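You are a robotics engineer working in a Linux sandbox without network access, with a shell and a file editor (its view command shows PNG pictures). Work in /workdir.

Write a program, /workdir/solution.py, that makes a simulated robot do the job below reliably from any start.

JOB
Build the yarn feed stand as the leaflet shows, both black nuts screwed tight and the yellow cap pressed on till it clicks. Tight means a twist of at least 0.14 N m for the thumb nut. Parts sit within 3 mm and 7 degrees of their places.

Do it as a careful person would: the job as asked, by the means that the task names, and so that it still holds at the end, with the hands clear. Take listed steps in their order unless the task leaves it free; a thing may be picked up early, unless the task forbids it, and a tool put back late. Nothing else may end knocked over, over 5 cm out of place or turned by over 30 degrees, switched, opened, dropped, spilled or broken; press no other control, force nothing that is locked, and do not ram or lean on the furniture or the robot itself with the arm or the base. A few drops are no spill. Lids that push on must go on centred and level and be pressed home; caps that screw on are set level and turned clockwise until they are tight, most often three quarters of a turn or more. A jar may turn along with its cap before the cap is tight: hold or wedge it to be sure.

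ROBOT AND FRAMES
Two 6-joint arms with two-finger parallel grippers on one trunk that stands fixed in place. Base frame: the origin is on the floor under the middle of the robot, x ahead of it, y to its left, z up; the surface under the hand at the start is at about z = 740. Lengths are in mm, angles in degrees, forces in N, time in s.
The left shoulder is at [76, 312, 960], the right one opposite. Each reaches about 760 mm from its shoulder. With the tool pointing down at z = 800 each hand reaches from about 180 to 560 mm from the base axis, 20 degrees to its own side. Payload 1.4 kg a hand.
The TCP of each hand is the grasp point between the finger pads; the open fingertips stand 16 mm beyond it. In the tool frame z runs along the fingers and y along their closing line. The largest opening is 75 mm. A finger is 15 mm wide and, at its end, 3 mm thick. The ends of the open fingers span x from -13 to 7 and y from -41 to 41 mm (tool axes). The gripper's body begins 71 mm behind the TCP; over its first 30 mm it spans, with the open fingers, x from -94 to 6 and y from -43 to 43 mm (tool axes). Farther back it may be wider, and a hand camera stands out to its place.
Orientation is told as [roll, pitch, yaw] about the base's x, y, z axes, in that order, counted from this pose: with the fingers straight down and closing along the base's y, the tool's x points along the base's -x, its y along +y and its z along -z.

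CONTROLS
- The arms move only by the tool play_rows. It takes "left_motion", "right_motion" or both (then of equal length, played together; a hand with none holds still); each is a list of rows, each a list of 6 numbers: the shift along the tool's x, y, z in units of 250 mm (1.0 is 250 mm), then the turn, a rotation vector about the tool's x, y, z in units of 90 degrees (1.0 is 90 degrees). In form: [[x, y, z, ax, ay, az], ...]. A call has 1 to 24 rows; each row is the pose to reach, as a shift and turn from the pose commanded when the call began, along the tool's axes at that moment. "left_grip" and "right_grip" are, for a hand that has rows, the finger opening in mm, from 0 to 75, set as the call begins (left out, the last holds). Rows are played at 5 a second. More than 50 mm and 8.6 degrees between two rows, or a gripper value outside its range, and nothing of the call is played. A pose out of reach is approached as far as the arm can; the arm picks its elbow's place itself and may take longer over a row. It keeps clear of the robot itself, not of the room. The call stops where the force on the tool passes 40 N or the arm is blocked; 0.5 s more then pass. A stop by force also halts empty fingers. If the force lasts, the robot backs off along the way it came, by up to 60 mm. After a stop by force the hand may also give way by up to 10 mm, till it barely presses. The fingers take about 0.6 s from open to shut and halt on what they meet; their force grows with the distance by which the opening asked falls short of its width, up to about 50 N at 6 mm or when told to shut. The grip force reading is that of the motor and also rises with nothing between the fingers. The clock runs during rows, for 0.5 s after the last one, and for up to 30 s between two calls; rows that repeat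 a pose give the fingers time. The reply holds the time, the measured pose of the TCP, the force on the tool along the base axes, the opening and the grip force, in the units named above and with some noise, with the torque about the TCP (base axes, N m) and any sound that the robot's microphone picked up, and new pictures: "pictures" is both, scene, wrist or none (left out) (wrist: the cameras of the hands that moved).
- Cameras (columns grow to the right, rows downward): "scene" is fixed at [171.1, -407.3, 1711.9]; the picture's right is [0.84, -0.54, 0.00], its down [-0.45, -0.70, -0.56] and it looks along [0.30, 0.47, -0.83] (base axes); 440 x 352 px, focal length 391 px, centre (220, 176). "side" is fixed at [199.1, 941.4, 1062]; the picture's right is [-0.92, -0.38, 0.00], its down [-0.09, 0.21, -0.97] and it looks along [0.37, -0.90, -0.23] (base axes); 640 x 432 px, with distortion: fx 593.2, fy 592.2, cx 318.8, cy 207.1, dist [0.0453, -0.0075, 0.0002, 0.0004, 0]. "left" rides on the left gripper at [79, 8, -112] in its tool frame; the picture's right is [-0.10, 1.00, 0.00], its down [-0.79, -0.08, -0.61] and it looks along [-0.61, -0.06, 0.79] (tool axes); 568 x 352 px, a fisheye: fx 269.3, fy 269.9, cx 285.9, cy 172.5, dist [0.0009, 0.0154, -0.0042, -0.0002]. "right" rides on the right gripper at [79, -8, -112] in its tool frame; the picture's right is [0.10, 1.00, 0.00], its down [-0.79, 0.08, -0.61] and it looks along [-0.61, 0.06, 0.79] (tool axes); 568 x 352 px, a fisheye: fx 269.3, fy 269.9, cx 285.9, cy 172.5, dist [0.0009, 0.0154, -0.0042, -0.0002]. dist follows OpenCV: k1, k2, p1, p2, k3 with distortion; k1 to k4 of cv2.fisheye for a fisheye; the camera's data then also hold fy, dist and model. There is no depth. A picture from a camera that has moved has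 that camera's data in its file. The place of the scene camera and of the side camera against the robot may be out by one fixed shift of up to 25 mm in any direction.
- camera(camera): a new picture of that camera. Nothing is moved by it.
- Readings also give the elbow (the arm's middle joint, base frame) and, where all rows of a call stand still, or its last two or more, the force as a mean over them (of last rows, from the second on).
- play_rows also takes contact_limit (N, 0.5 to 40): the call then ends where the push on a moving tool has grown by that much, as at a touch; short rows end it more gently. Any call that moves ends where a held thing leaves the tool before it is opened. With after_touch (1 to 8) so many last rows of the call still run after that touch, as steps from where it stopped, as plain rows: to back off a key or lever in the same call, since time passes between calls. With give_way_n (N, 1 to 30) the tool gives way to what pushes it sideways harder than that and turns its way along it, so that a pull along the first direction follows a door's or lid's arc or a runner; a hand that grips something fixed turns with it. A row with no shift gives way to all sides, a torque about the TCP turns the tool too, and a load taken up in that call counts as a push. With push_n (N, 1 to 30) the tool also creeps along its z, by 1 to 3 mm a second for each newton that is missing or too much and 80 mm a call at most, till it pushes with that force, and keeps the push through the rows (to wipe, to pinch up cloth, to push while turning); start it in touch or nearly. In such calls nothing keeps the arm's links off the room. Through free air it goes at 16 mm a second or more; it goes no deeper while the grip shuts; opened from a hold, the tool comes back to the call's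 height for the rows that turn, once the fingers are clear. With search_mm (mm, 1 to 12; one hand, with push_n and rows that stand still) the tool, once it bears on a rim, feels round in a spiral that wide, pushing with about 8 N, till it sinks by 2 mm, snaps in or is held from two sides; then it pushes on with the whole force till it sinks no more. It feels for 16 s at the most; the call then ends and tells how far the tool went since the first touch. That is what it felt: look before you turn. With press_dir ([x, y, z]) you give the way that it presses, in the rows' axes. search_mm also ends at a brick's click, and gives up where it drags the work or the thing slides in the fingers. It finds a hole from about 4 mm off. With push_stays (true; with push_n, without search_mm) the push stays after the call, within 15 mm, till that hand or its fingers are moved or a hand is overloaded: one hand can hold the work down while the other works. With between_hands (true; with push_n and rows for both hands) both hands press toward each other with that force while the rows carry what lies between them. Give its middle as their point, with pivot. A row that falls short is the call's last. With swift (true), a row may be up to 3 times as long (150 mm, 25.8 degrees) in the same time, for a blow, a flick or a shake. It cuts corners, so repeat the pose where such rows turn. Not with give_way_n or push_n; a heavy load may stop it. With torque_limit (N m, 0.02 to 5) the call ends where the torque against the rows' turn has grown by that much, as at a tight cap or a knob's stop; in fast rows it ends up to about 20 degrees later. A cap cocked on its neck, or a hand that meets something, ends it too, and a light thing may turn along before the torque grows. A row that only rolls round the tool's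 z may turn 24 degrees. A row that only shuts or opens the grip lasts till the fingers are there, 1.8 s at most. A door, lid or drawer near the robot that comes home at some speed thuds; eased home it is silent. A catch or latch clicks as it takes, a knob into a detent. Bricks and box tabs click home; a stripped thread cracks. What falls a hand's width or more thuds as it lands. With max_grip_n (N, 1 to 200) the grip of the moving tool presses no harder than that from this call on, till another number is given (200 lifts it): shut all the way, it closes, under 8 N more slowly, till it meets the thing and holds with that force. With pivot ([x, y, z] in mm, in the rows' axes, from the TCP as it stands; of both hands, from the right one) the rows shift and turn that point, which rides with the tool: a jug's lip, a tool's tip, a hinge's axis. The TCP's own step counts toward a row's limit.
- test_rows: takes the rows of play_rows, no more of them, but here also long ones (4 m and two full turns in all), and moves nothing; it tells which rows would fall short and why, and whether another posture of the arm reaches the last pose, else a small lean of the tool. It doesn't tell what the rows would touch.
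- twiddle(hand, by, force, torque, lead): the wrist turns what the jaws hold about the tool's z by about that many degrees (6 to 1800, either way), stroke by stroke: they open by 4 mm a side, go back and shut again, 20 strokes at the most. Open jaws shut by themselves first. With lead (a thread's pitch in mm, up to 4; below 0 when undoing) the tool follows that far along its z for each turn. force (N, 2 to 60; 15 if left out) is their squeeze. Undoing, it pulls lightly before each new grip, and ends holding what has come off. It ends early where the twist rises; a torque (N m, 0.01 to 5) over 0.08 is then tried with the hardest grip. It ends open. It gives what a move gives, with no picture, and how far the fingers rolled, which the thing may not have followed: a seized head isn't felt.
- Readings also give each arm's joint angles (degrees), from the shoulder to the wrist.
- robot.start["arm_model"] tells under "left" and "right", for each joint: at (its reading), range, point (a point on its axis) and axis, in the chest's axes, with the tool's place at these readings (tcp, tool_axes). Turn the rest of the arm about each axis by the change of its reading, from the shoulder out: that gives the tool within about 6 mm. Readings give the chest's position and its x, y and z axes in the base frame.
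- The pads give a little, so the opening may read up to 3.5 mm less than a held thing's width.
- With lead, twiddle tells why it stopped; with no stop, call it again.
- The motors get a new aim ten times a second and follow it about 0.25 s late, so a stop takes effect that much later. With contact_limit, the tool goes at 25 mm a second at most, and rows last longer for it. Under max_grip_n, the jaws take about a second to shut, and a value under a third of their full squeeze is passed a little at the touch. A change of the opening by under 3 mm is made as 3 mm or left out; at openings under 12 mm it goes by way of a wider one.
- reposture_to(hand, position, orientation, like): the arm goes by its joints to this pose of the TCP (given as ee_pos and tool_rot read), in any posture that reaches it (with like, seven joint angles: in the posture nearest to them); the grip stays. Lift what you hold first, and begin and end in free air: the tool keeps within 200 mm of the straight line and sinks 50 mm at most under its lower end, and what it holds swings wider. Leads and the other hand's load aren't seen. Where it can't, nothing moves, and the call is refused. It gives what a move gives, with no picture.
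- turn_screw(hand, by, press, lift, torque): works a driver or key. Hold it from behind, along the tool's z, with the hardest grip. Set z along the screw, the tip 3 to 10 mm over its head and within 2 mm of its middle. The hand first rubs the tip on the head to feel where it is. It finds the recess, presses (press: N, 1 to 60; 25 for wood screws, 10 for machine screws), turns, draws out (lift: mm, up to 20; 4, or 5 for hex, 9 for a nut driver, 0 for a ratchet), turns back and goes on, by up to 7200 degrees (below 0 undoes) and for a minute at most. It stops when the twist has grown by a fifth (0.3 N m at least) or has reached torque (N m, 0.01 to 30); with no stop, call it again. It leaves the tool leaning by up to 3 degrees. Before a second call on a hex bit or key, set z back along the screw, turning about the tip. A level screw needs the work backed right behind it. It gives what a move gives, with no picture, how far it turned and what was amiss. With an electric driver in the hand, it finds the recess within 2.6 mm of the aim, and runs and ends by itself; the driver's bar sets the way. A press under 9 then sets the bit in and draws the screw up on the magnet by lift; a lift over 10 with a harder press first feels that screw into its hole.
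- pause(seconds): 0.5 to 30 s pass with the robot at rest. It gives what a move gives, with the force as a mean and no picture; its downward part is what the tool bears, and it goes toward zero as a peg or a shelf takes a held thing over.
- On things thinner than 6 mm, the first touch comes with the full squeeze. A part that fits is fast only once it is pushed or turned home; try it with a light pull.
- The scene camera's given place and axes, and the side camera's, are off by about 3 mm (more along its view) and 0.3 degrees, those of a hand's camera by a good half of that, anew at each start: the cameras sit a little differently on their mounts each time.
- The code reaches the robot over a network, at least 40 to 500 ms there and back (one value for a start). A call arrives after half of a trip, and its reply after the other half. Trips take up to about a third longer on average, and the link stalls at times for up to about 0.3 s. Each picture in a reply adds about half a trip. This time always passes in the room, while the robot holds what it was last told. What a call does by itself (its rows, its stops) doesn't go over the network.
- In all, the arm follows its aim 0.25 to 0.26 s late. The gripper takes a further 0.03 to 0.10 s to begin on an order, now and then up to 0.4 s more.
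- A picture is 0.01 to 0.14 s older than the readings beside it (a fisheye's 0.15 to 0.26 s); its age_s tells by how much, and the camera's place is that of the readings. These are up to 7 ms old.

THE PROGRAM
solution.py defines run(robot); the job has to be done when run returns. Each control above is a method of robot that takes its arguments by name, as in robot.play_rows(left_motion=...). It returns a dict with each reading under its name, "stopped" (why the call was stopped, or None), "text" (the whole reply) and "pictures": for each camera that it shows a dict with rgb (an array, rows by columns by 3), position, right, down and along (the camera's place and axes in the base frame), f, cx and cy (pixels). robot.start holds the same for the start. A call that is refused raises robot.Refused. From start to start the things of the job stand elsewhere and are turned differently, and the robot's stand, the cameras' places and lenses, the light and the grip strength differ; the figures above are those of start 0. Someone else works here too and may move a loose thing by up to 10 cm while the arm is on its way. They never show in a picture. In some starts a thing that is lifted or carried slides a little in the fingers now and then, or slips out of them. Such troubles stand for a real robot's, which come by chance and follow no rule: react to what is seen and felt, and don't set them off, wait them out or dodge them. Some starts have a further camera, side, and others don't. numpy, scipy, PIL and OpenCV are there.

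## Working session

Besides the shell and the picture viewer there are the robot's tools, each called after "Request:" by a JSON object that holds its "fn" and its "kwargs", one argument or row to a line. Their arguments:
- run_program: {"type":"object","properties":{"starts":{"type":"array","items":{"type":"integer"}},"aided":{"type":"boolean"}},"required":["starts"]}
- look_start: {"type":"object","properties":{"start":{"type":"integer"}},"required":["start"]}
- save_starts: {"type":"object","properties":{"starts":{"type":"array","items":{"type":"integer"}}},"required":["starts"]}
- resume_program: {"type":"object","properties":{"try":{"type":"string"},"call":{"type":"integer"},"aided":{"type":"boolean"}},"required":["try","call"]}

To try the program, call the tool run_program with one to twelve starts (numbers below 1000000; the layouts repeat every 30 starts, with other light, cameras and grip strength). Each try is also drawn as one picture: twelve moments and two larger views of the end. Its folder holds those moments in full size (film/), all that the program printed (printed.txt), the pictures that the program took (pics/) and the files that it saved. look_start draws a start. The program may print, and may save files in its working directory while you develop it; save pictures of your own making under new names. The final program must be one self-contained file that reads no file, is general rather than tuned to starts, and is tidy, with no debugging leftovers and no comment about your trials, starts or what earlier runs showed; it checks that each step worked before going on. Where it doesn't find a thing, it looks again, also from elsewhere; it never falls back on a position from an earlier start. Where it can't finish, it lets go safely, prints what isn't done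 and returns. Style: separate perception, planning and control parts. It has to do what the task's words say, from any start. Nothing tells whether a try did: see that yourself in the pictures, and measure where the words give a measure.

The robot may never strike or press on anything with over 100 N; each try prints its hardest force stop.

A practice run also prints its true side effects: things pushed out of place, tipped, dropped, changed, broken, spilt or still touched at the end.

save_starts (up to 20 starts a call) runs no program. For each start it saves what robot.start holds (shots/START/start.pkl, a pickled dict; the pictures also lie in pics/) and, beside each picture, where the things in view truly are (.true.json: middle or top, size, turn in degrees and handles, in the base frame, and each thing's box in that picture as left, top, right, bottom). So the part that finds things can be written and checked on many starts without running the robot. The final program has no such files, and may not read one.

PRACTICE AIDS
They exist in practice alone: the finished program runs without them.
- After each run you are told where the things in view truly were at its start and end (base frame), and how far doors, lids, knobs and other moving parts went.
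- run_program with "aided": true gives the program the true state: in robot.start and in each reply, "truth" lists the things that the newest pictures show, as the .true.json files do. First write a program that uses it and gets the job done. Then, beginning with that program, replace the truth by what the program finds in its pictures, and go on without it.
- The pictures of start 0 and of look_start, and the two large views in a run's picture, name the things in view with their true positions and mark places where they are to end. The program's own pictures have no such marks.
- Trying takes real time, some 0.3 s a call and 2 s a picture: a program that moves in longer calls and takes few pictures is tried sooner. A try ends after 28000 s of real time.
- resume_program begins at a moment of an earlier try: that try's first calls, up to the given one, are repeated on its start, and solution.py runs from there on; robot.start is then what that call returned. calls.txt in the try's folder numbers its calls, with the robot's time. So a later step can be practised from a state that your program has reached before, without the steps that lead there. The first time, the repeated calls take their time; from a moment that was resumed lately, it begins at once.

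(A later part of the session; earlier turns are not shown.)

```bash
cd /workdir && ls && wc -l src/*.py && cat dev/build.py && cat src/a_geometry.py src/b_models.py
```

```text
dev
pics
runs
shots
solution.py
src
start0
tmp
   244 src/a_geometry.py
   121 src/b_models.py
   656 src/c_perception.py
   343 src/d_planning.py
   200 src/e_control.py
   597 src/f_job.py
  2161 total
"""build.py [dev file | RUN:CALL ...] : concatenates src/*.py (+ dev extras, + a checkpoint) into solution.py"""
import glob,sys,zlib,base64
src=''.join(open(f).read() for f in sorted(glob.glob('/workdir/src/*.py')))
open('/workdir/dev/lib.py','w').write(src)
if len(sys.argv)>1 and sys.argv[1]=='lib': sys.exit()
for f in sys.argv[1:]:
    if ':' in f:
        r,n=f.split(':'); d=sorted(glob.glob('/workdir/runs/'+r+'*'))[-1]
        src+='\nCKPT=%r\n'%base64.b64encode(zlib.compress(open(d+'/ck_%s.pkl'%n,'rb').read()))
    else: src+='\n\n'+open('/workdir/dev/'+f).read()
open('/workdir/solution.py','w').write(src)
"""Builds the yarn feed stand with two arms and their hand cameras.

Geometry    rigid motions, convex solids, the arm's joint chain
Models      the shapes and colours of the parts and of the gripper
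Perception  fits the shapes to pictures; one filter holds the parts' places and the arms' errors
Planning    grasps, viewpoints and routes that are within reach and keep clear of things
Control     moves of the soft joints, with their friction allowed for
Job         the leaflet's steps, each checked before the next

Lengths are in mm, angles in radians, forces in N.
"""
from contextlib import contextmanager, suppress
from itertools import pairwise, product

import cv2
import numpy as np
from scipy.optimize import lsq_linear
from scipy.spatial import ConvexHull
from scipy.spatial.distance import cdist
from scipy.spatial.transform import Rotation

DEG = np.pi / 180
UP = np.array([0.0, 0.0, 1.0])
TABLE_Z = 740.0
LEAFLET_X = 660.0  # the leaflet stands beyond this line
TOOL_DOWN = np.diag([-1.0, 1.0, -1.0])
RANDOM = np.random.default_rng(0)


# ======================================================================================
# Geometry
# ======================================================================================

def skew(v):
    return np.cross(np.eye(3), np.asarray(v, float)[..., None, :])


def rotation(vector):
    """Rotation matrices of rotation vectors."""
    angle = np.linalg.norm(vector, axis=-1)[..., None, None] + 1e-12
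    k = skew(vector) / angle
    return np.eye(3) + np.sin(angle) * k + (1 - np.cos(angle)) * k @ k


def pose(turn, place):
    place = np.asarray(place, float)
    result = np.zeros(np.broadcast_shapes(turn.shape[:-2], place.shape[:-1]) + (4, 4))
    result[..., :3, :3], result[..., :3, 3], result[..., 3, 3] = turn, place, 1
    return result


def shift(x=0.0, y=0.0, z=0.0):
    return pose(np.eye(3), [x, y, z])


def upright(place, yaw=0.0):
    return pose(rotation(np.multiply.outer(yaw, UP)), place)


def invert(frame):
    back = np.swapaxes(frame[..., :3, :3], -1, -2)
    return pose(back, -(back @ frame[..., :3, 3:])[..., 0])


def apply(frame, points):
    """Points (n, 3) or one point, given in the frame, in the frame's parent."""
    points = np.asarray(points, float)
    place = frame[..., :3, 3] if points.ndim == 1 else frame[..., None, :3, 3]
    return points @ np.swapaxes(frame[..., :3, :3], -1, -2) + place


def twist(six):
    """The motion made of a shift (first three) and a rotation vector (last three)."""
    six = np.asarray(six, float)
    return pose(rotation(six[..., 3:]), six[..., :3])


def untwist(frame):
    place = frame[..., :3, 3]
    turn = Rotation.from_matrix(frame[..., :3, :3].reshape(-1, 3, 3)).as_rotvec()
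    return np.concatenate([place, turn.reshape(place.shape)], axis=-1)


def adjoint(frame):
    """Takes small twists in the frame's axes to twists in its parent's."""
    result = np.zeros((6, 6))
    result[:3, :3] = result[3:, 3:] = frame[:3, :3]
    result[:3, 3:] = skew(frame[:3, 3]) @ frame[:3, :3]
    return result


def spread(shifts, turns):
    """Covariance of a twist with these standard deviations."""
    return np.diag(np.r_[np.broadcast_to(shifts, 3), np.broadcast_to(turns, 3)] ** 2.0)


def yaw_of(frame):
    return np.arctan2(frame[1, 0], frame[0, 0])


def lean_of(frame):
    return np.arccos(np.clip(frame[2, 2], -1, 1))


def wrap(angle, period=2 * np.pi):
    return (angle + period / 2) % period - period / 2


def line(start, end, step=2.5):
    """Samples of an edge: rows of a point and the stretch of edge that it stands for."""
    start, end = np.asarray(start, float), np.asarray(end, float)
    count = int(np.clip(np.linalg.norm(end - start) / step, 2, 50))
    stride = (end - start) / count
    return np.c_[start + np.outer(np.arange(count) + 0.5, stride), np.tile(stride, (count, 1))]


def circle(x, y, z, radius):
    count = int(np.clip(radius * 3, 12, 48))
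    angle = (np.arange(count) + 0.5) * 2 * np.pi / count
    cos, sin, stride = np.cos(angle), np.sin(angle), 2 * np.pi * radius / count
    return np.c_[x + radius * cos, y + radius * sin, z + 0 * cos, -sin * stride, cos * stride, 0 * cos]


def rectangle(x, y, z, half_x, half_y):
    corners = [(x + i * half_x, y + j * half_y, z) for i, j in ((-1, -1), (1, -1), (1, 1), (-1, 1))]
    return np.vstack([line(corners[i - 1], corners[i]) for i in range(4)])


class Solid:
    """A convex solid, kept as the planes round the given corners."""

    def __init__(self, corners, colour=None):
        self.corners, self.colour = np.array(corners, float), colour
        self.planes = np.unique(ConvexHull(self.corners).equations.round(5), axis=0)
        self.centre = (self.corners.min(0) + self.corners.max(0)) / 2
        self.radius = np.linalg.norm(self.corners - self.centre, axis=1).max()

    def distance(self, points):
        """Lower bound of the points' distances to the solid; below zero inside it."""
        to_ball = np.linalg.norm(points - self.centre, axis=-1) - self.radius
        return np.maximum((points @ self.planes[:, :3].T + self.planes[:, 3]).max(-1), to_ball)

    def hit(self, eye, rays):
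        """How far each unit ray from the eye runs until it enters the solid."""
        depth = np.full(len(rays), np.inf)
        to_centre = self.centre - eye
        near = to_centre @ to_centre - (rays @ to_centre) ** 2 < self.radius ** 2
        if near.any():
            rate = rays[near] @ self.planes[:, :3].T
            rate[np.abs(rate) < 1e-9] = 1e-9
            reach = -(self.planes[:, :3] @ eye + self.planes[:, 3] + 0.05) / rate
            enter = np.where(rate < 0, reach, -np.inf).max(1)
            leave = np.where(rate > 0, reach, np.inf).min(1)
            depth[near] = np.where((leave > enter) & (enter > 0), enter, np.inf)
        return depth


class Box(Solid):
    def __init__(self, half_x, half_y, bottom, top, colour=None, at=(0, 0)):
        feet = list(product((at[0] - half_x, at[0] + half_x), (at[1] - half_y, at[1] + half_y)))
        super().__init__([(*foot, z) for foot in feet for z in (bottom, top)], colour)
        self.outline = np.vstack([rectangle(*at, z, half_x, half_y) for z in (bottom, top)]
                                 + [line((*foot, bottom), (*foot, top)) for foot in feet])

    def edges(self, eye):
        return self.outline


class Drum(Solid):
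    """An upright cylinder, or a cut cone where a top radius is given."""

    def __init__(self, radius, bottom, top, colour=None, at=(0, 0), top_radius=None):
        self.at, self.ends = at, ((radius, bottom), (top_radius or radius, top))
        super().__init__([self.rim(end, k * np.pi / 8) for end in self.ends for k in range(16)], colour)
        self.rims = np.vstack([circle(*at, z, r) for r, z in self.ends])

    def rim(self, end, angle):
        return self.at[0] + end[0] * np.cos(angle), self.at[1] + end[0] * np.sin(angle), end[1]

    def edges(self, eye):
        (r0, z0), (r1, z1) = self.ends
        dx, dy = eye[:2] - self.at
        radius = r0 + (r1 - r0) * (eye[2] - z0) / (z1 - z0)
        facing, half = np.arctan2(dy, dx), np.arccos(np.clip(radius / np.hypot(dx, dy), -1, 1))
        flanks = [line(*(self.rim(end, facing + s * half) for end in self.ends)) for s in (-1, 1)]
        return np.vstack([self.rims] + flanks)


class Chain:
    """An arm's six joints as the robot describes them."""

    JOINTS = [0, 1, 3, 4, 5, 6]

    def __init__(self, start, side):
        model = start["arm_model"][side]
        chest = pose(np.array(start["chest axes"]).T, start["chest position"])
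        self.rest = np.radians(model["at"])[self.JOINTS]
        self.limits = np.radians(model["range"])[self.JOINTS].T
        self.points = apply(chest, np.array(model["point"])[self.JOINTS])
        axes = np.array(model["axis"])[self.JOINTS] @ chest[:3, :3].T
        self.axes = axes / np.linalg.norm(axes, axis=1, keepdims=True)
        self.tool = twist(untwist(chest @ pose(np.array(model["tool_axes"]).T, model["tcp"])))

    def links(self, joints, errors=None):
        """How each link has moved from its rest place, with small errors in the joints' seats."""
        turns = rotation(self.axes * (joints - self.rest)[..., None])
        steps = pose(turns, self.points - (turns @ self.points[..., None])[..., 0])
        if errors is not None:
            steps = pose(np.eye(3), self.points) @ twist(errors) @ pose(np.eye(3), -self.points) @ steps
        for i in range(1, 6):
            steps[..., i, :, :] = steps[..., i - 1, :, :] @ steps[..., i, :, :]
        return steps

    def forward(self, joints):
        return self.links(joints)[..., 5, :, :] @ self.tool

    def skeleton(self, links):
        """The joints' points and axes."""
        turns = links[..., :3, :3]
        return (turns @ self.points[..., None])[..., 0] + links[..., :3, 3], (turns @ self.axes[..., None])[..., 0]

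    def jacobian(self, joints, point=(0, 0, 0)):
        """Speed of a point of the tool, and the tool's turning, for each joint (base axes)."""
        links = self.links(joints)
        points, axes = self.skeleton(links)
        lever = apply(links[..., 5, :, :] @ self.tool, point)[..., None, :] - points
        return np.swapaxes(np.concatenate([np.cross(axes, lever), axes], -1), -1, -2)

    def solve(self, targets, guess, forward=None):
        """Joint angles for tool poses, and by how much each pose is missed."""
        joints = np.array(np.broadcast_to(guess, targets.shape[:-2] + (6,)))
        weight = np.repeat([1.0, 200.0], 3)
        for _ in range(25):
            tool = (forward or self.forward)(joints)
            turn = targets[..., :3, :3] @ np.swapaxes(tool[..., :3, :3], -1, -2)
            miss = untwist(pose(turn, targets[..., :3, 3] - tool[..., :3, 3])) * weight
            if np.abs(miss).max() < 0.02:
                break
            slope = self.jacobian(joints) * weight[:, None]
            back = np.swapaxes(slope, -1, -2)
            step = np.linalg.solve(back @ slope + 20 * np.eye(6), back @ miss[..., None])[..., 0]
            step /= np.maximum(1, np.abs(step).max(-1, keepdims=True) / 0.35)
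            joints = np.clip(joints + step, *self.limits)
        return joints, np.linalg.norm(miss, axis=-1)


# ======================================================================================
# Models: each shape stands on z = 0 of its own frame
# ======================================================================================

# Ranges of hue (degrees), saturation, and brightness against the table's.
COLOURS = {
    "table": ((120, 175), (0.1, 0.5), (0.35, 9)),
    "plate": ((-180, 360), (-1, 0.15), (0.5, 9)),
    "silver": ((-180, 360), (-1, 0.17), (0.6, 9)),
    "black": ((-180, 360), (-1, 0.5), (-1, 0.6)),
    "wood": ((26, 45), (0.23, 0.6), (0.25, 9)),
    "brass": ((30, 53), (0.47, 2), (0.2, 9)),
    "yellow": ((44, 62), (0.58, 2), (0.25, 9)),
    "orange": ((12, 29), (0.55, 2), (0.25, 9)),
    "red": ((-12, 10), (0.58, 2), (0.12, 9)),
    "pink": ((-25, 10), (0.2, 0.55), (0.3, 9)),
    "blue": ((213, 240), (0.5, 2), (0.12, 9)),
    "slate": ((182, 213), (0.19, 0.55), (0.25, 9)),
}


class Shape:
    """Solids and drawn edges of a kind of thing; `period` is the yaw after which it looks the same."""

    def __init__(self, solids, marks=(), period=0.0):
        self.solids, self.marks, self.period = solids, list(marks), period
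        self.colour = solids[0].colour
        corners = np.vstack([solid.corners for solid in solids])
        self.low, self.high = corners.min(0), corners.max(0)
        self.centre, self.size = (self.low + self.high) / 2, np.linalg.norm(self.high - self.low) / 2
        self.height, self.radius = self.high[2], self.high[1]
        margin = np.clip(self.size / 2, 8, 20)
        cloud = RANDOM.uniform(solids[0].corners.min(0) - margin, solids[0].corners.max(0) + margin, (6000, 3))
        gap = solids[0].distance(cloud)
        self.inside = cloud[gap < -1][:120]
        self.around = cloud[(gap > 2) & (np.abs(cloud[:, 2] - solids[0].centre[2]) < self.height / 2)][:120]

    def edges(self, eye):
        return np.vstack([solid.edges(eye) for solid in self.solids] + self.marks)


def ring_shape(radius, height, bore, colour):
    return Shape([Drum(radius, 0, height, colour)], [circle(0, 0, height, bore)])


def cone_shape(colour):
    return Shape([Drum(26.8, 0, 80.2, colour, top_radius=18.8), Drum(11, 80.2, 89.2, "wood")],
                 [circle(0, 0, 89.2, 4.7)])


# Places on the base; its x runs to the right along the long side, its y to the rear.
POSTS = {"left": (-45.0, -39.7), "right": (45.0, -39.7)}
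SPINDLES = {"left": (-90.1, 35.3), "right": (90.1, 35.3)}
SOCKET = (0.0, 35.3)
PLATE_TOP, COLLAR_TOP, SHAFT_TOP, POST_TOP, SPINDLE_TOP, SOCKET_TOP = 12.7, 25.3, 61.6, 70.5, 78.5, 43.3
MAST_SHOULDER, TENON_TOP, PIN_TOP, MAST_IN_BLOCK = 159.1, 172.2, 182.7, 6.0
THREAD_PITCH = 1.0


def base_shape():
    solids = [Box(130, 74.4, 0, PLATE_TOP, "plate"), Box(16, 16, PLATE_TOP, SOCKET_TOP, "plate", SOCKET)]
    for at in POSTS.values():
        solids += [Drum(10.6, PLATE_TOP, COLLAR_TOP, at=at), Drum(3.9, COLLAR_TOP, SHAFT_TOP, at=at),
                   Drum(2.8, SHAFT_TOP, POST_TOP - 1, at=at)]
    solids += [Drum(3.9, PLATE_TOP, SPINDLE_TOP - 1, at=at) for at in SPINDLES.values()]
    marks = [rectangle(*SOCKET, SOCKET_TOP, 9.05, 9.05), rectangle(100.3, -53.4, PLATE_TOP, 24.8, 4.9)]
    return Shape(solids, marks, 2 * np.pi)


SHAPES = {
    "base": base_shape(),
    "strip": Shape([Box(110, 25.7, 0, 7.6, "wood")], period=np.pi),
    "block": Shape([Box(35, 35, 0, 30.7, "wood")], period=np.pi / 2),
    "tension disc": ring_shape(17.05, 8.8, 4.1, "silver"),
    "wax ring": ring_shape(15.0, 11.7, 4.1, "pink"),
    "brass weight": ring_shape(12.9, 9.7, 4.1, "brass"),
    "thumb nut": ring_shape(12.7, 11.5, 2.9, "black"),
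    "cone seat": ring_shape(26.8, 9.9, 4.0, "orange"),
    "red cone": cone_shape("red"),
    "blue cone": cone_shape("blue"),
    "mast": Shape([Box(9, 9, 0, MAST_SHOULDER), Box(4.8, 4.8, MAST_SHOULDER, TENON_TOP),
                   Drum(2.7, TENON_TOP, PIN_TOP)], period=np.pi / 2),
    "guide bar": Shape([Box(105, 11.9, 0, 12.9, "slate")],
                       [rectangle(0, 0, 12.9, 5.35, 5.35)]
                       + [circle(x, 0, 12.9, r) for x in (-89.8, 89.8) for r in (6.5, 2.4)], np.pi),
    "cap": Shape([Drum(10.9, 0, 12.3, "yellow"), Drum(10.9, 12.3, 16.6, "yellow", top_radius=7)]),
}
FIXTURES = ("base", "strip", "block")
KIT = {"base": 1, "strip": 2, "block": 1, "red cone": 1, "blue cone": 1, "cone seat": 2, "guide bar": 1,
       "cap": 1, "wax ring": 2, "tension disc": 2, "thumb nut": 2, "brass weight": 2}

# The gripper in tool axes. A finger's sections are (z, far x, near x, thickness).
FINGER_SECTIONS = np.array([(16, -3, 7, 3), (9, -7, 9.5, 3.5), (-19, -28, 10, 7), (-54, -52, 10, 23),
                            (-71, -64, 9, 25)], float)
FINGERS = [Solid([(x, side * y, z) for z, far, near, thick in sections
                  for x in (far - 1, near + 1) for y in (-0.8, thick + 1)])
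           for side in (-1, 1) for sections in (FINGER_SECTIONS[:3], FINGER_SECTIONS[2:])]
FINGERTIP = (7.0, 0.0, 16.0)
PALM = Box(52, 46, -200, -63, at=(-43, 0))
LIMB = Box(38, 38, -30, 270)

TRUNK = Box(150, 480, TABLE_Z, 1030)  # in the base frame


def gripper_balls():
    """Balls (x, y, z, radius, jaw) that fill the gripper; jaw is -1 or 1 on a finger, else 0."""
    balls = []
    for z in (14, 9, 3, -4, -12, -22, -34, -47, -60):
        far, near, thick = (np.interp(-z, -FINGER_SECTIONS[:, 0], FINGER_SECTIONS[:, k]) for k in (1, 2, 3))
        radius = max(2, thick / 2)
        for x, jaw in product(np.linspace(far + radius, near - radius, 3 if z > 0 else 5), (-1, 1)):
            balls.append((x, jaw * radius, z, radius, jaw))
    balls += [(x, y, -85, 20, 0) for x in (-75, -43, -11) for y in (-32, 0, 32)]
    balls += [(-44.6, 0, z, 44, 0) for z in (-125, -165)]
    balls += [(81, 0, -115, 24, 0), (50, 0, -125, 18, 0), (20, 0, -130, 18, 0)]
    return np.array(balls)


GRIPPER_BALLS = gripper_balls()
```

```bash
cd /workdir && cat src/c_perception.py
```

```text
# ======================================================================================
# Perception
# ======================================================================================

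def read_tool(reply, side):
    turn = Rotation.from_euler("xyz", reply[side + "_tool_rot"], degrees=True).as_matrix()
    return pose(turn @ TOOL_DOWN, reply[side + "_ee_pos"])


class View:
    """One fisheye picture of a hand camera, with the maps that shapes are matched against."""

    TABLE_COLOUR = np.array([0.72, 1.0, 0.84], np.float32)

    def __init__(self, picture, hand):
        self.hand = hand
        self.focal = np.array([picture["f"], picture["fy"]])
        self.centre = np.array([picture["cx"], picture["cy"]])
        self.distortion = np.r_[np.asarray(picture["dist"])[::-1], 1.0]
        raw = picture["rgb"].astype(np.float32) + 1
        smooth = cv2.GaussianBlur(raw, (0, 0), 0.8)
        red, blue = smooth[..., 0] / smooth[..., 1], smooth[..., 2] / smooth[..., 1]
        table = (red > 0.55) & (red < 0.85) & (blue > 0.68) & (blue < 0.98) & (blue > red) & (smooth[..., 1] > 45)
        if table.mean() > 0.05:
            hand.table_colour = np.median(smooth[table], axis=0)
        gain = self.TABLE_COLOUR / hand.table_colour
        self.rgb, self.hsv = raw * gain, cv2.cvtColor(smooth * gain, cv2.COLOR_RGB2HSV)
        self.last = np.array(raw.shape[1::-1]) - 1
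        self.maps = {}

    def project(self, points):
        off_axis = np.hypot(points[..., 0], points[..., 1]) + 1e-9
        angle = np.minimum(np.arctan2(off_axis, points[..., 2]), 1.5)
        bent = angle * np.polyval(self.distortion, angle ** 2)
        return points[..., :2] * (bent / off_axis)[..., None] * self.focal + self.centre

    def rays(self, pixels):
        flat = (pixels - self.centre) / self.focal
        angle = bent = np.linalg.norm(flat, axis=-1, keepdims=True) + 1e-9
        for _ in range(5):
            angle = bent / np.polyval(self.distortion, angle ** 2)
        return np.concatenate([flat / bent * np.sin(angle), np.cos(angle)], -1)

    def shows(self, pixels):
        in_frame = ((pixels > 3) & (pixels < self.last - 3)).all(-1)
        return in_frame & (np.linalg.norm((pixels - self.centre) / self.focal, axis=-1) < 1.06)

    def index(self, pixels):
        whole = np.clip(pixels + 0.5, 0, self.last).astype(int)
        return whole[..., 1], whole[..., 0]

    def colour(self, name):
        """How well each pixel has the named colour, 0 to 1."""
        if name not in self.maps:
            hue, saturation, value = cv2.split(self.hsv)
            channels = ((hue + 60) % 360 - 60, saturation, value)
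            fits = [np.clip(np.minimum(channel - low, high - channel) / soft + 0.5, 0, 1)
                    for channel, (low, high), soft in zip(channels, COLOURS[name], (5, 0.08, 0.2))]
            self.maps[name] = fits[0] * fits[1] * fits[2]
        return self.maps[name]

    def edge_maps(self, blur):
        """Strength of edges across each of eight directions, 0 to 1."""
        if blur not in self.maps:
            red, green, blue = cv2.split(cv2.GaussianBlur(np.log(self.rgb + 0.12), (0, 0), blur))
            features = np.dstack([red - green, blue - green, 0.45 * green]) * blur
            dx, dy = cv2.Sobel(features, cv2.CV_32F, 1, 0), cv2.Sobel(features, cv2.CV_32F, 0, 1)
            xx, xy, yy = (dx * dx).sum(2), (dx * dy).sum(2), (dy * dy).sum(2)
            angles = np.arange(8, dtype=np.float32)[:, None, None] * np.float32(np.pi / 8)
            power = xx * np.cos(angles) ** 2 + xy * np.sin(2 * angles) + yy * np.sin(angles) ** 2
            self.maps[blur] = np.sqrt(np.clip(power, 0, 1))
        return self.maps[blur]

    def find_edges(self, pixels, normals, reach):
        """Offset along each normal to the likeliest edge near the pixel, and that edge's contrast."""
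        steps = np.arange(-np.ceil(2 * reach) - 1, np.ceil(2 * reach) + 1.1, 0.5)
        along, profile = normals[:, ::-1] * [1, -1], 0
        for side in (-1, 0, 1):
            grid = ((pixels + side * along)[:, None] + steps[:, None] * normals[:, None]).astype(np.float32)
            profile = profile + cv2.remap(self.rgb, grid[..., 0], grid[..., 1], cv2.INTER_CUBIC) / 3
        slope = np.linalg.norm(profile[:, 2:] - profile[:, :-2], axis=2)
        before, here, after, steps = slope[:, :-2], slope[:, 1:-1], slope[:, 2:], steps[2:-2]
        merit = ((here >= before) & (here > after)) * np.sqrt(here) * np.exp(-0.5 * (steps / reach) ** 2)
        best = (np.arange(len(pixels)), merit.argmax(1))
        curve = np.minimum(before[best] - 2 * here[best] + after[best], -1e-9)
        offset = steps[best[1]] + np.clip(0.25 * (before[best] - after[best]) / curve, -0.5, 0.5)
        return offset, np.where(merit[best] > 0, here[best], 0)


class Belief:
    """A Kalman filter over all that is estimated; its users each own a block of the state."""

    def __init__(self):
        self.mean, self.cov = np.zeros(0), np.zeros((0, 0))

    def add(self, cov, mean=0.0):
        block = slice(len(self.mean), len(self.mean) + len(cov))
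        self.mean, self.cov = np.pad(self.mean, (0, len(cov))), np.pad(self.cov, (0, len(cov)))
        self.mean[block], self.cov[block, block] = mean, cov
        return block

    def fade(self, block, keep, cov):
        """Keeps a share of what is known of the block and adds new uncertainty."""
        self.mean[block] *= keep
        self.cov[block] *= keep
        self.cov[:, block] *= keep
        self.cov[block, block] += cov

    def redefine(self, block, slope):
        """Restarts the block at zero as a linear function of the state so far."""
        rows = slope @ self.cov
        self.cov[block], self.cov[:, block] = rows, rows.T
        self.cov[block, block], self.mean[block] = rows @ slope.T, 0

    def fuse(self, predict, information):
        """`predict` gives a measurement's slope in the state and what it leaves unexplained."""
        prior = self.mean.copy()
        for _ in range(3):
            slope, rest = predict()
            cross = self.cov @ slope.T
            gain = cross @ np.linalg.solve(np.eye(len(rest)) + information @ slope @ cross, information)
            self.mean = prior + gain @ (rest + slope @ (self.mean - prior))
        self.cov -= gain @ cross.T
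        self.cov = (self.cov + self.cov.T) / 2


class Hand:
    """Where a hand and its camera truly are, from the readings and the arm's learnt errors."""

    WOBBLE = spread(0.7, 0.16 * DEG)

    def __init__(self, belief, start, side):
        self.belief, self.side, self.chain = belief, side, Chain(start, side)
        seats = np.zeros((36, 36))
        for i, axis in enumerate(self.chain.axes):
            seat = spread(2.5 if i == 0 else 0.7, 0.08 * DEG)
            seat[3:, 3:] += np.outer(axis, axis) * (1.8 * DEG) ** 2
            seats[6 * i:6 * i + 6, 6 * i:6 * i + 6] = seat
        self.seats = belief.add(seats)
        self.sag = belief.add(np.diag(np.radians([0, 1, 1, 3, 4, 1]) ** 2), np.radians([0, 0, 0, 5, 3, 0]))
        self.play = belief.add(np.diag([0.15, 0.05, 0.05, 0.05, 0.1, 0.1]) ** 2, [0.55, 0.06, 0.04, 0.02, 0.19, 0.1])
        self.wobble = belief.add(self.WOBBLE)
        self.mount = belief.add(spread(1.8, 0.25 * DEG))
        picture = start["pictures"][side]
        camera = pose(np.c_[picture["right"], picture["down"], picture["along"]], picture["position"])
        self.camera_in_tool = twist(untwist(invert(read_tool(start, side)) @ camera))
        self.table_colour = View.TABLE_COLOUR * 110
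        self.joints, self.slack, self.opening = self.chain.rest, np.zeros(6), start[side + "_gripper_width"]

    def moved(self, joints, aim, opening):
        """Takes in new readings; what the error model leaves over changes as the arm moves."""
        slack = np.clip(joints - aim, -0.45 * DEG, 0.45 * DEG)
        way = np.linalg.norm(joints - self.joints) + np.linalg.norm(slack - self.slack)
        keep = np.exp(-way / (25 * DEG)) * (1 - 0.12 * min(1, way / DEG))
        self.belief.fade(self.wobble, keep, (1 - keep ** 2) * self.WOBBLE)
        self.joints, self.slack, self.opening = joints, slack, opening

    def strained(self):
        """A load has come or gone, which bends the arm by an unknown amount."""
        self.belief.fade(self.wobble, 1, 6 * self.WOBBLE)

    def levers(self, joints):
        """The lever (m) of the gripper's weight about each joint."""
        return -self.chain.jacobian(joints, (-40, 0, -110))[..., 2, :] / 1000

    def links(self, joints, slack):
        mean = self.belief.mean
        bent = joints + mean[self.sag] * self.levers(joints) + mean[self.play] * slack
        return self.chain.links(bent, mean[self.seats].reshape(6, 6))

    def tool_at(self, joints, slack=0.0):
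        return self.links(joints, slack)[..., 5, :, :] @ self.chain.tool @ twist(self.belief.mean[self.wobble])

    @property
    def pose(self):
        return self.tool_at(self.joints, self.slack)

    @property
    def mounting(self):
        return self.camera_in_tool @ twist(self.belief.mean[self.mount])

    @property
    def camera(self):
        return self.pose @ self.mounting

    def slope(self):
        """The hand's small motion, as a twist in the base frame, for each number of the state."""
        result = np.zeros((6, len(self.belief.mean)))
        links = self.links(self.joints, self.slack)
        points, axes = self.chain.skeleton(links)
        turns = [np.eye(3)] + list(links[:5, :3, :3])
        result[:, self.seats] = np.hstack([adjoint(pose(turn, point)) for turn, point in zip(turns, points)])
        screws = np.c_[np.cross(points, axes), axes].T
        result[:, self.sag], result[:, self.play] = screws * self.levers(self.joints), screws * self.slack
        result[:, self.wobble] = adjoint(self.pose)
        return result

    def camera_slope(self):
        result = self.slope()
        result[:, self.mount] = adjoint(self.camera)
        return result

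    def touches(self, point, height):
        """Takes in that a point of the tool rests on a surface of this height."""
        def predict():
            place = apply(self.pose, point)
            return np.r_[UP, np.cross(place, UP)][None] @ self.slope(), np.array([height - place[2]])

        self.belief.fuse(predict, np.eye(1) / 0.6 ** 2)

    def solids(self):
        """The gripper and the forearm as (frame, solid)."""
        tool = self.pose
        points, axes = self.chain.skeleton(self.links(self.joints, self.slack))
        along = (points[3] - points[2]) / np.linalg.norm(points[3] - points[2])
        forearm = pose(np.c_[np.cross(axes[2], along), axes[2], along], points[2])
        jaws = [tool @ shift(y=side * self.opening / 2) for side in (-1, -1, 1, 1)]
        return list(zip(jaws, FINGERS)) + [(tool, PALM), (forearm, LIMB)]


class Thing:
    """A part or fixture, placed relative to what carries it: a thing, a hand or (None) the table."""

    def __init__(self, belief, kind):
        self.belief, self.kind, self.shape = belief, kind, SHAPES[kind]
        self.block = belief.add(np.zeros((6, 6)))
        self.parent, self.local = None, np.eye(4)
        self.known, self.last_seen = False, None
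        self.place, self.seated = None, False  # where it has been put, and whether it has been seen to sit there
        self.span = 0.0  # the fingers' opening when they took it

    @property
    def seat(self):
        return self.local if self.parent is None else self.parent.pose @ self.local

    @property
    def pose(self):
        return self.seat @ twist(self.belief.mean[self.block])

    def held_by(self):
        return self.parent if isinstance(self.parent, Hand) else None

    def slope(self):
        result = np.zeros((6, len(self.belief.mean))) if self.parent is None else self.parent.slope()
        result[:, self.block] += adjoint(pose(self.seat[:3, :3], self.pose[:3, 3]))
        return result

    def put(self, parent, local, cov):
        """Starts the estimate anew at a pose in the parent's frame."""
        self.parent, self.local, self.known = parent, local, True
        self.belief.fade(self.block, 0, cov)

    def lose(self):
        self.last_seen = self.pose[:3, 3]
        self.parent, self.known, self.place, self.seated = None, False, None, False

    @contextmanager
    def supposed(self, frame):
        """For planning, the thing is taken to stand elsewhere for a while."""
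        kept, (self.parent, self.local) = (self.parent, self.local), (None, frame)
        yield
        self.parent, self.local = kept

    def loose(self):
        return self.known and not (self.place or self.held_by() or self.kind in FIXTURES)

    def pass_to(self, hand):
        """From now on the thing moves with this hand."""
        frame = self.pose
        self.belief.redefine(self.block, adjoint(invert(frame)) @ (self.slope() - hand.slope()))
        self.parent, self.local, self.span = hand, invert(hand.pose) @ frame, hand.opening

    def slipped_out(self):
        return abs(self.parent.opening - self.span) > 4

    def loosen(self, cov):
        self.belief.fade(self.block, 1, cov)

    def nudged(self):
        """A seated thing has been touched, and may lean otherwise within the play of its seat."""
        if self.seated:
            self.belief.fade(self.block, 0.3, spread(0.25, np.radians([0.6, 0.6, 0.3])))

    def play(self):
        """How far the thing may shift unnoticed, as a covariance in its own axes."""
        turns = bool(self.shape.period)
        if self.held_by():
            carry = adjoint(invert(self.pose) @ self.parent.pose)
            return carry @ spread((4, 0.3, 4), np.radians([1, 7, 1])) @ carry.T
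        if self.parent:
            return spread((0.7, 0.7, 6), np.radians([2, 2, 0]))
        return spread((8, 8, 0.2), (0, 0, 7 * DEG * turns))

    def doubt(self, other):
        """By how much the place of the thing's foot is uncertain, seen from another thing."""
        slope = (adjoint(invert(self.pose)) @ (self.slope() - other.slope()))[:3]
        return np.sqrt(np.linalg.eigvalsh(slope @ self.belief.cov @ slope.T).max())

    def centred_in(self, hand):
        """Takes in that the fingers have shut evenly on the thing."""
        def predict():
            frame = self.pose @ shift(z=(invert(self.pose) @ hand.pose)[2, 3].clip(0, self.shape.height))
            local = invert(hand.pose) @ frame
            slope = adjoint(pose(local[:3, :3], [0, 0, 0])) @ adjoint(invert(frame)) @ (self.slope() - hand.slope())
            return slope[1:2], -local[1:2, 3]

        self.belief.fuse(predict, np.eye(1) / 0.6 ** 2)


class Match:
    """The fit of one shape to one view; `frame` is the shape's pose in the camera's frame."""

    def __init__(self, view, shape, frame, cov, others):
        self.view, self.shape, self.frame, self.others = view, shape, frame, others
        self.prior, self.cov = frame, cov
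        self.edge_share = self.colour_share = self.contrast = self.surprise = 0.0
< truncated lines 319-370 >
...ts uncertainty and keeping the best draws."""
        cov, precision = self.cov, np.linalg.inv(self.cov + spread(0.3, 0.2 * DEG))
        for _ in range(7):
            if not self.visible() or (blur := self.blur(cov)) < 1.0:
                return
            values, vectors = np.linalg.eigh(cov)
            draws = RANDOM.normal(size=(1500 if blur > 4 else 500, 6)) * np.sqrt(np.abs(values)) @ vectors.T * 1.3
            draws[0] = 0
            away = draws + untwist(invert(self.prior) @ self.frame)
            merit = self.merit(draws, 3.0 if blur > 6 else 1.5 if blur > 2 else 1.0)
            best = draws[np.argsort(0.006 * (away @ precision * away).sum(1) - merit)[:12]]
            self.frame = self.frame @ twist(best[:2].mean(0))
            cov = 0.7 * np.cov(best.T) + 0.1 * cov
            self.render()

    def merit(self, draws, blur):
        def pixels(points):
            centre, flow = self.flow(points)
            return self.view.index(centre + np.tensordot(draws, flow, 1))

        some = slice(None, None, len(self.edges) // 250 + 1)
        _, normals, lengths = (part[some] for part in self.outline())
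        direction = np.round(np.arctan2(normals[:, 1], normals[:, 0]) * 8 / np.pi).astype(int) % 8
        merit = self.view.edge_maps(blur)[(direction, *pixels(self.edges[some, :3]))] @ lengths / lengths.sum()
        for points, weight in ((self.inside, 0.4), (self.around, -0.3)):
            if self.shape.colour and len(points) > 8:
                merit += weight * self.view.colour(self.shape.colour)[pixels(points[:70])].mean(1)
        return merit

    def refine(self):
        """Fits the edges to a fraction of a pixel and rates the result."""
        for reach in (2.0, 1.5, 1.0, 1.0):
            if not self.visible():
                return
            pixels, normals, lengths = self.outline()
            offsets, contrast = self.view.find_edges(pixels, normals, reach)
            slope = np.einsum("ink,nk->ni", self.flow(self.edges[:, :3])[1], normals)
            clear = np.clip((contrast - 0.025) / 0.1, 0, 1)
            weights = lengths / 4 * clear / (1 + (offsets / (0.45 * reach)) ** 2) / 0.4 ** 2
            information, pull = slope.T @ (slope * weights[:, None]), slope.T @ (weights * offsets)
            to_prior = untwist(invert(self.frame) @ self.prior)
            step = np.linalg.solve(np.eye(6) + self.cov @ information, self.cov @ pull + to_prior)
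            self.measured = self.frame @ twist(step), np.linalg.solve(
                information + np.diag(np.repeat([1e-3, 1.0], 3)), pull - information @ step)
            self.frame = self.frame @ twist(step)
        self.information = np.linalg.solve(np.eye(6) + information @ self.model_error(), information)
        away = untwist(invert(self.prior) @ self.frame) + self.measured[1]
        self.surprise = away @ np.linalg.solve(np.eye(6) + self.information @ self.cov, self.information @ away)
        self.edge_share = lengths @ ((np.abs(offsets - slope @ step) < 0.8) & (contrast > 0.045)) / lengths.sum()
        self.colour_share, around = (self.coloured(points) for points in (self.inside, self.around))
        self.contrast = self.colour_share - around

    def coloured(self, points):
        if not self.shape.colour or len(points) < 4:
            return 0.5
        return self.view.colour(self.shape.colour)[self.view.index(self.view.project(apply(self.frame, points)))].mean()

    def model_error(self):
        """What slightly wrong sizes and edges make of the pose, however many samples there are."""
        middle = self.edges[:, :3].mean(0)
        sight = middle - invert(self.frame)[:3, 3]
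        slip = 0.07 + 0.1 * np.linalg.norm(sight) / self.view.focal[0]
        share = 1.3 * slip / np.sqrt(((self.edges[:, :3] - middle) ** 2).sum(1).mean())
        cov = spread(slip, share)
        cov[:3, :3] += np.outer(sight, sight) * share ** 2
        carry = adjoint(shift(*middle))
        return carry @ cov @ carry.T

    def confirmed(self):
        return (self.visible() and self.surprise < 40 and self.edge_share > 0.45
                and self.edge_share + self.colour_share / 2 > 0.75)

    def doubtful(self):
        return self.length > 90 and self.exposure > 0.3 and (self.edge_share < 0.72 or self.surprise > 25)

    def absent(self):
        return self.length > 55 and self.exposure > 0.7 and self.edge_share < 0.4 and self.colour_share < 0.15

    def convincing(self):
        needed = 0.78 if self.shape.size < 45 else 0.66
        return (self.length > 55 and self.exposure > 0.55 and self.edge_share > needed and self.contrast > 0.4
                and self.on_table())

    def on_table(self):
        """Whether the bare ground round the foot has the table's colour; this rules out printed likenesses."""
        foot = self.shape.around * [1.2, 1.2, 0]
        pixels = self.view.project(apply(self.frame, foot))
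        bare = self.view.shows(pixels) & (self.first_hits(foot)[2] < 0)
        return bare.mean() < 0.25 or self.view.colour("table")[self.view.index(pixels[bare])].mean() > 0.35


class World:
    """All things and both hands, kept up to date from the hand cameras' pictures."""

    def __init__(self, start):
        self.belief = Belief()
        self.hands = {side: Hand(self.belief, start, side) for side in ("left", "right")}
        self.things = [Thing(self.belief, kind) for kind, count in KIT.items() for _ in range(count)]
        self.things.append(Thing(self.belief, "mast"))

    def all(self, kind):
        return [thing for thing in self.things if thing.kind == kind]

    def one(self, kind):
        return self.all(kind)[0]

    def standing(self):
        return [thing for thing in self.things if thing.known and not thing.held_by()]

    def held(self, hand):
        return next((thing for thing in self.things if thing.held_by() is hand), None)

    def solids(self, without=()):
        """The known things' solids as (frame, solid)."""
        frames = [(thing.pose, thing) for thing in self.things if thing.known and thing not in without]
        return [(frame, solid) for frame, thing in frames for solid in thing.shape.solids]

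    def room_round(self, thing, frames):
        """The gap between a thing at each of these poses and all others."""
        points = apply(frames, thing.shape.inside)
        return np.min([solid.distance(apply(invert(frame), points)).min(-1)
                       for frame, solid in self.solids([thing])], axis=0)

    def relation(self, thing, hand):
        """The thing's pose in the hand's camera, and that pose's slope in the state."""
        frame = thing.pose
        return invert(hand.camera) @ frame, adjoint(invert(frame)) @ (thing.slope() - hand.camera_slope())

    def match(self, thing, view, play=0.0):
        frame, slope = self.relation(thing, view.hand)
        solids = self.solids([thing]) + [pair for hand in self.hands.values() for pair in hand.solids()]
        camera = view.hand.camera
        others = [(invert(place) @ camera, solid) for place, solid in solids]
        sight = apply(frame, thing.shape.centre)
        sight_line = sight / np.linalg.norm(sight)
        others = [(back, solid) for back, solid in others
                  if np.linalg.norm(np.cross(solid.centre - back[:3, 3], back[:3, :3] @ sight_line))
                  < solid.radius + 1.3 * thing.shape.size + 30]
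        match = Match(view, thing.shape, frame, slope @ self.belief.cov @ slope.T + play, others)
        match.search()
        match.refine()
        return match

    def accept(self, thing, match):
        fitted, rest = match.measured

        def predict():
            frame, slope = self.relation(thing, match.view.hand)
            return slope, untwist(invert(frame) @ fitted) + rest

        self.belief.fuse(predict, match.information)

    def rematch(self, thing, match):
        """Tries whether the thing fits clearly better if it has shifted, and if so takes that in."""
        play = thing.play()
        wider = self.match(thing, match.view, play)
        better = wider.confirmed() and wider.edge_share > max(0.7, match.edge_share + 0.15 * (match.surprise < 40))
        if better:
            thing.loosen(play)
            self.accept(thing, wider)
        return better

    def track(self, thing, views, may_shift=True):
        """Updates a known thing. Gives True if it is seen, False if it should have been, else None."""
        seen = None
        for view in views:
            match = self.match(thing, view)
            if may_shift and not thing.seated and match.doubtful() and self.rematch(thing, match):
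                self.track(thing, [other for other in views if other is not view], may_shift=False)
                return True
            if match.confirmed():
                self.accept(thing, match)
                seen = True
            elif not seen and match.visible() and match.exposure > 0.5:
                seen = False
                if may_shift and thing.loose() and match.absent():
                    thing.lose()
                    break
        return seen

    @staticmethod
    def in_sight(thing, view):
        points = apply(invert(view.hand.camera) @ thing.pose, thing.shape.inside)
        return view.shows(view.project(points)).mean() > 0.1 and np.linalg.norm(points, axis=1).min() < 650

    def support(self, places):
        """Height of the surface at these places: the table, a strip or the base plate."""
        heights = np.full(len(places), TABLE_Z)
        for thing in self.all("strip") + self.all("base"):
            if thing.known:
                slab = thing.shape.solids[0]
                over = (np.abs(apply(invert(thing.pose), places)[:, :2]) < slab.corners.max(0)[:2]).all(1)
                heights[over] = TABLE_Z + slab.corners[:, 2].max()
        return heights

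    def candidates(self, shape, view, loose):
        """Upright poses at which the view has the shape's colour inside its outline and not round it."""
        colour, camera = view.colour(shape.colour), view.hand.camera
        pixels = np.argwhere(colour > 0.6)[:, ::-1]
        rays = view.rays(pixels) @ camera[:3, :3].T
        rays = rays[(rays[:, 2] < -0.3) & view.shows(pixels)]
        if len(rays) < 15:
            return []
        rays = rays[RANDOM.integers(len(rays), size=5000)]
        yaws = RANDOM.uniform(0, shape.period, len(rays))
        points = (rotation(np.outer(yaws, UP)) @ RANDOM.choice(shape.inside, len(rays))[..., None])[..., 0]
        heights = TABLE_Z
        for _ in range(2):
            places = camera[:3, 3] + rays * ((heights + points[:, 2] - camera[2, 3]) / rays[:, 2])[:, None] - points
            heights = self.support(places) if loose else heights
        frames = upright(places, yaws)[(places[:, 0] > 150) & (places[:, 0] < 880) & (np.abs(places[:, 1]) < 600)]
        inside, around = (colour[view.index(view.project(apply(invert(camera) @ frames, points[:50])))].mean(1)
                          for points in (shape.inside, shape.around))
        merit, found = inside - around, []
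        while len(found) < 6 and len(merit) and merit.max() > 0.2:
            found.append(frames[merit.argmax()])
            near = np.linalg.norm(frames[:, :3, 3] - found[-1][:3, 3], axis=1) < max(12, 0.3 * shape.size)
            merit[near & (frames[:, :3, 0] @ found[-1][:3, 0] > (0.9 if shape.period > np.pi else -2))] = 0
        return found

    def free(self, thing, frame):
        """Whether the thing would stand clear of all known things there."""
        points = apply(frame, thing.shape.inside)
        return all((solid.distance(apply(invert(place), points)) < 0).mean() < 0.1
                   for place, solid in self.solids([other for other in self.things if thing in (other, other.parent)]))

    def discover(self, thing, view):
        """Looks all over the view for a thing whose place is not known."""
        shape, rated = thing.shape, []
        loose = thing.kind not in FIXTURES
        sway = 2 + shape.size / 14
        cov = spread((sway, sway, 0.2), (0, 0, 6 * DEG * bool(shape.period)))
        for frame in self.candidates(shape, view, loose):
            thing.put(None, frame, cov)
            match = self.match(thing, view)
            if match.convincing() and self.free(thing, view.hand.camera @ match.frame):
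                rated.append((match.edge_share + match.contrast / 2, frame, match))
        thing.known = False
        if rated:
            _, frame, match = max(rated, key=lambda entry: entry[0])
            thing.put(None, frame, 4 * cov)
            self.accept(thing, match)
        return thing.known

    def discover_mast(self, view):
        """The mast has no colour to go by, so it is looked for in its block and in the socket."""
        mast = self.one("mast")
        for kind, foot in (("block", (0, 0, MAST_IN_BLOCK)), ("base", (*SOCKET, PLATE_TOP + 1))):
            if self.one(kind).known:
                mast.put(self.one(kind), shift(*foot), spread(0.3, DEG))
                if mast.last_seen is None and kind == "block":
                    return
                match = self.match(mast, view)
                if match.confirmed() and match.length > 150 and match.edge_share > 0.75:
                    return self.accept(mast, match)
        mast.known = False

    def relocate(self, fixture, view):
        """A fixture that does not show where it stood may have been moved; if it is not found, it stays."""
        frame, state = fixture.local, (self.belief.mean.copy(), self.belief.cov.copy())
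        found = self.discover(fixture, view)
        if not found:
            fixture.local, fixture.known, (self.belief.mean, self.belief.cov) = frame, True, state
        return found

    def survey(self, views):
        """Tracks what is known and looks for the rest. Tells for each thing what tracking has given."""
        seen = {thing: self.track(thing, [view for view in views if self.in_sight(thing, view)])
                for thing in self.things if thing.known}
        for view in views:
            for thing in seen:
                if thing.kind in FIXTURES and seen[thing] is False:
                    seen[thing] = self.relocate(thing, view)
            seen.update(dict.fromkeys(self.discover_all(view), True))
        return seen

    def discover_all(self, view):
        """Looks for the missing things, first for the base and for what the parts lie on; gives those found."""
        missing = [thing for thing in self.things if not thing.known]
        for kind in KIT:
            first = {"base": [], "strip": self.all("base")}.get(kind, self.all("base") + self.all("strip"))
            for thing in self.all(kind):
                if not thing.known and all(other.known for other in first) and not self.discover(thing, view):
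                    break
        if not self.one("mast").known:
            self.discover_mast(view)
        return [thing for thing in missing if thing.known]
```

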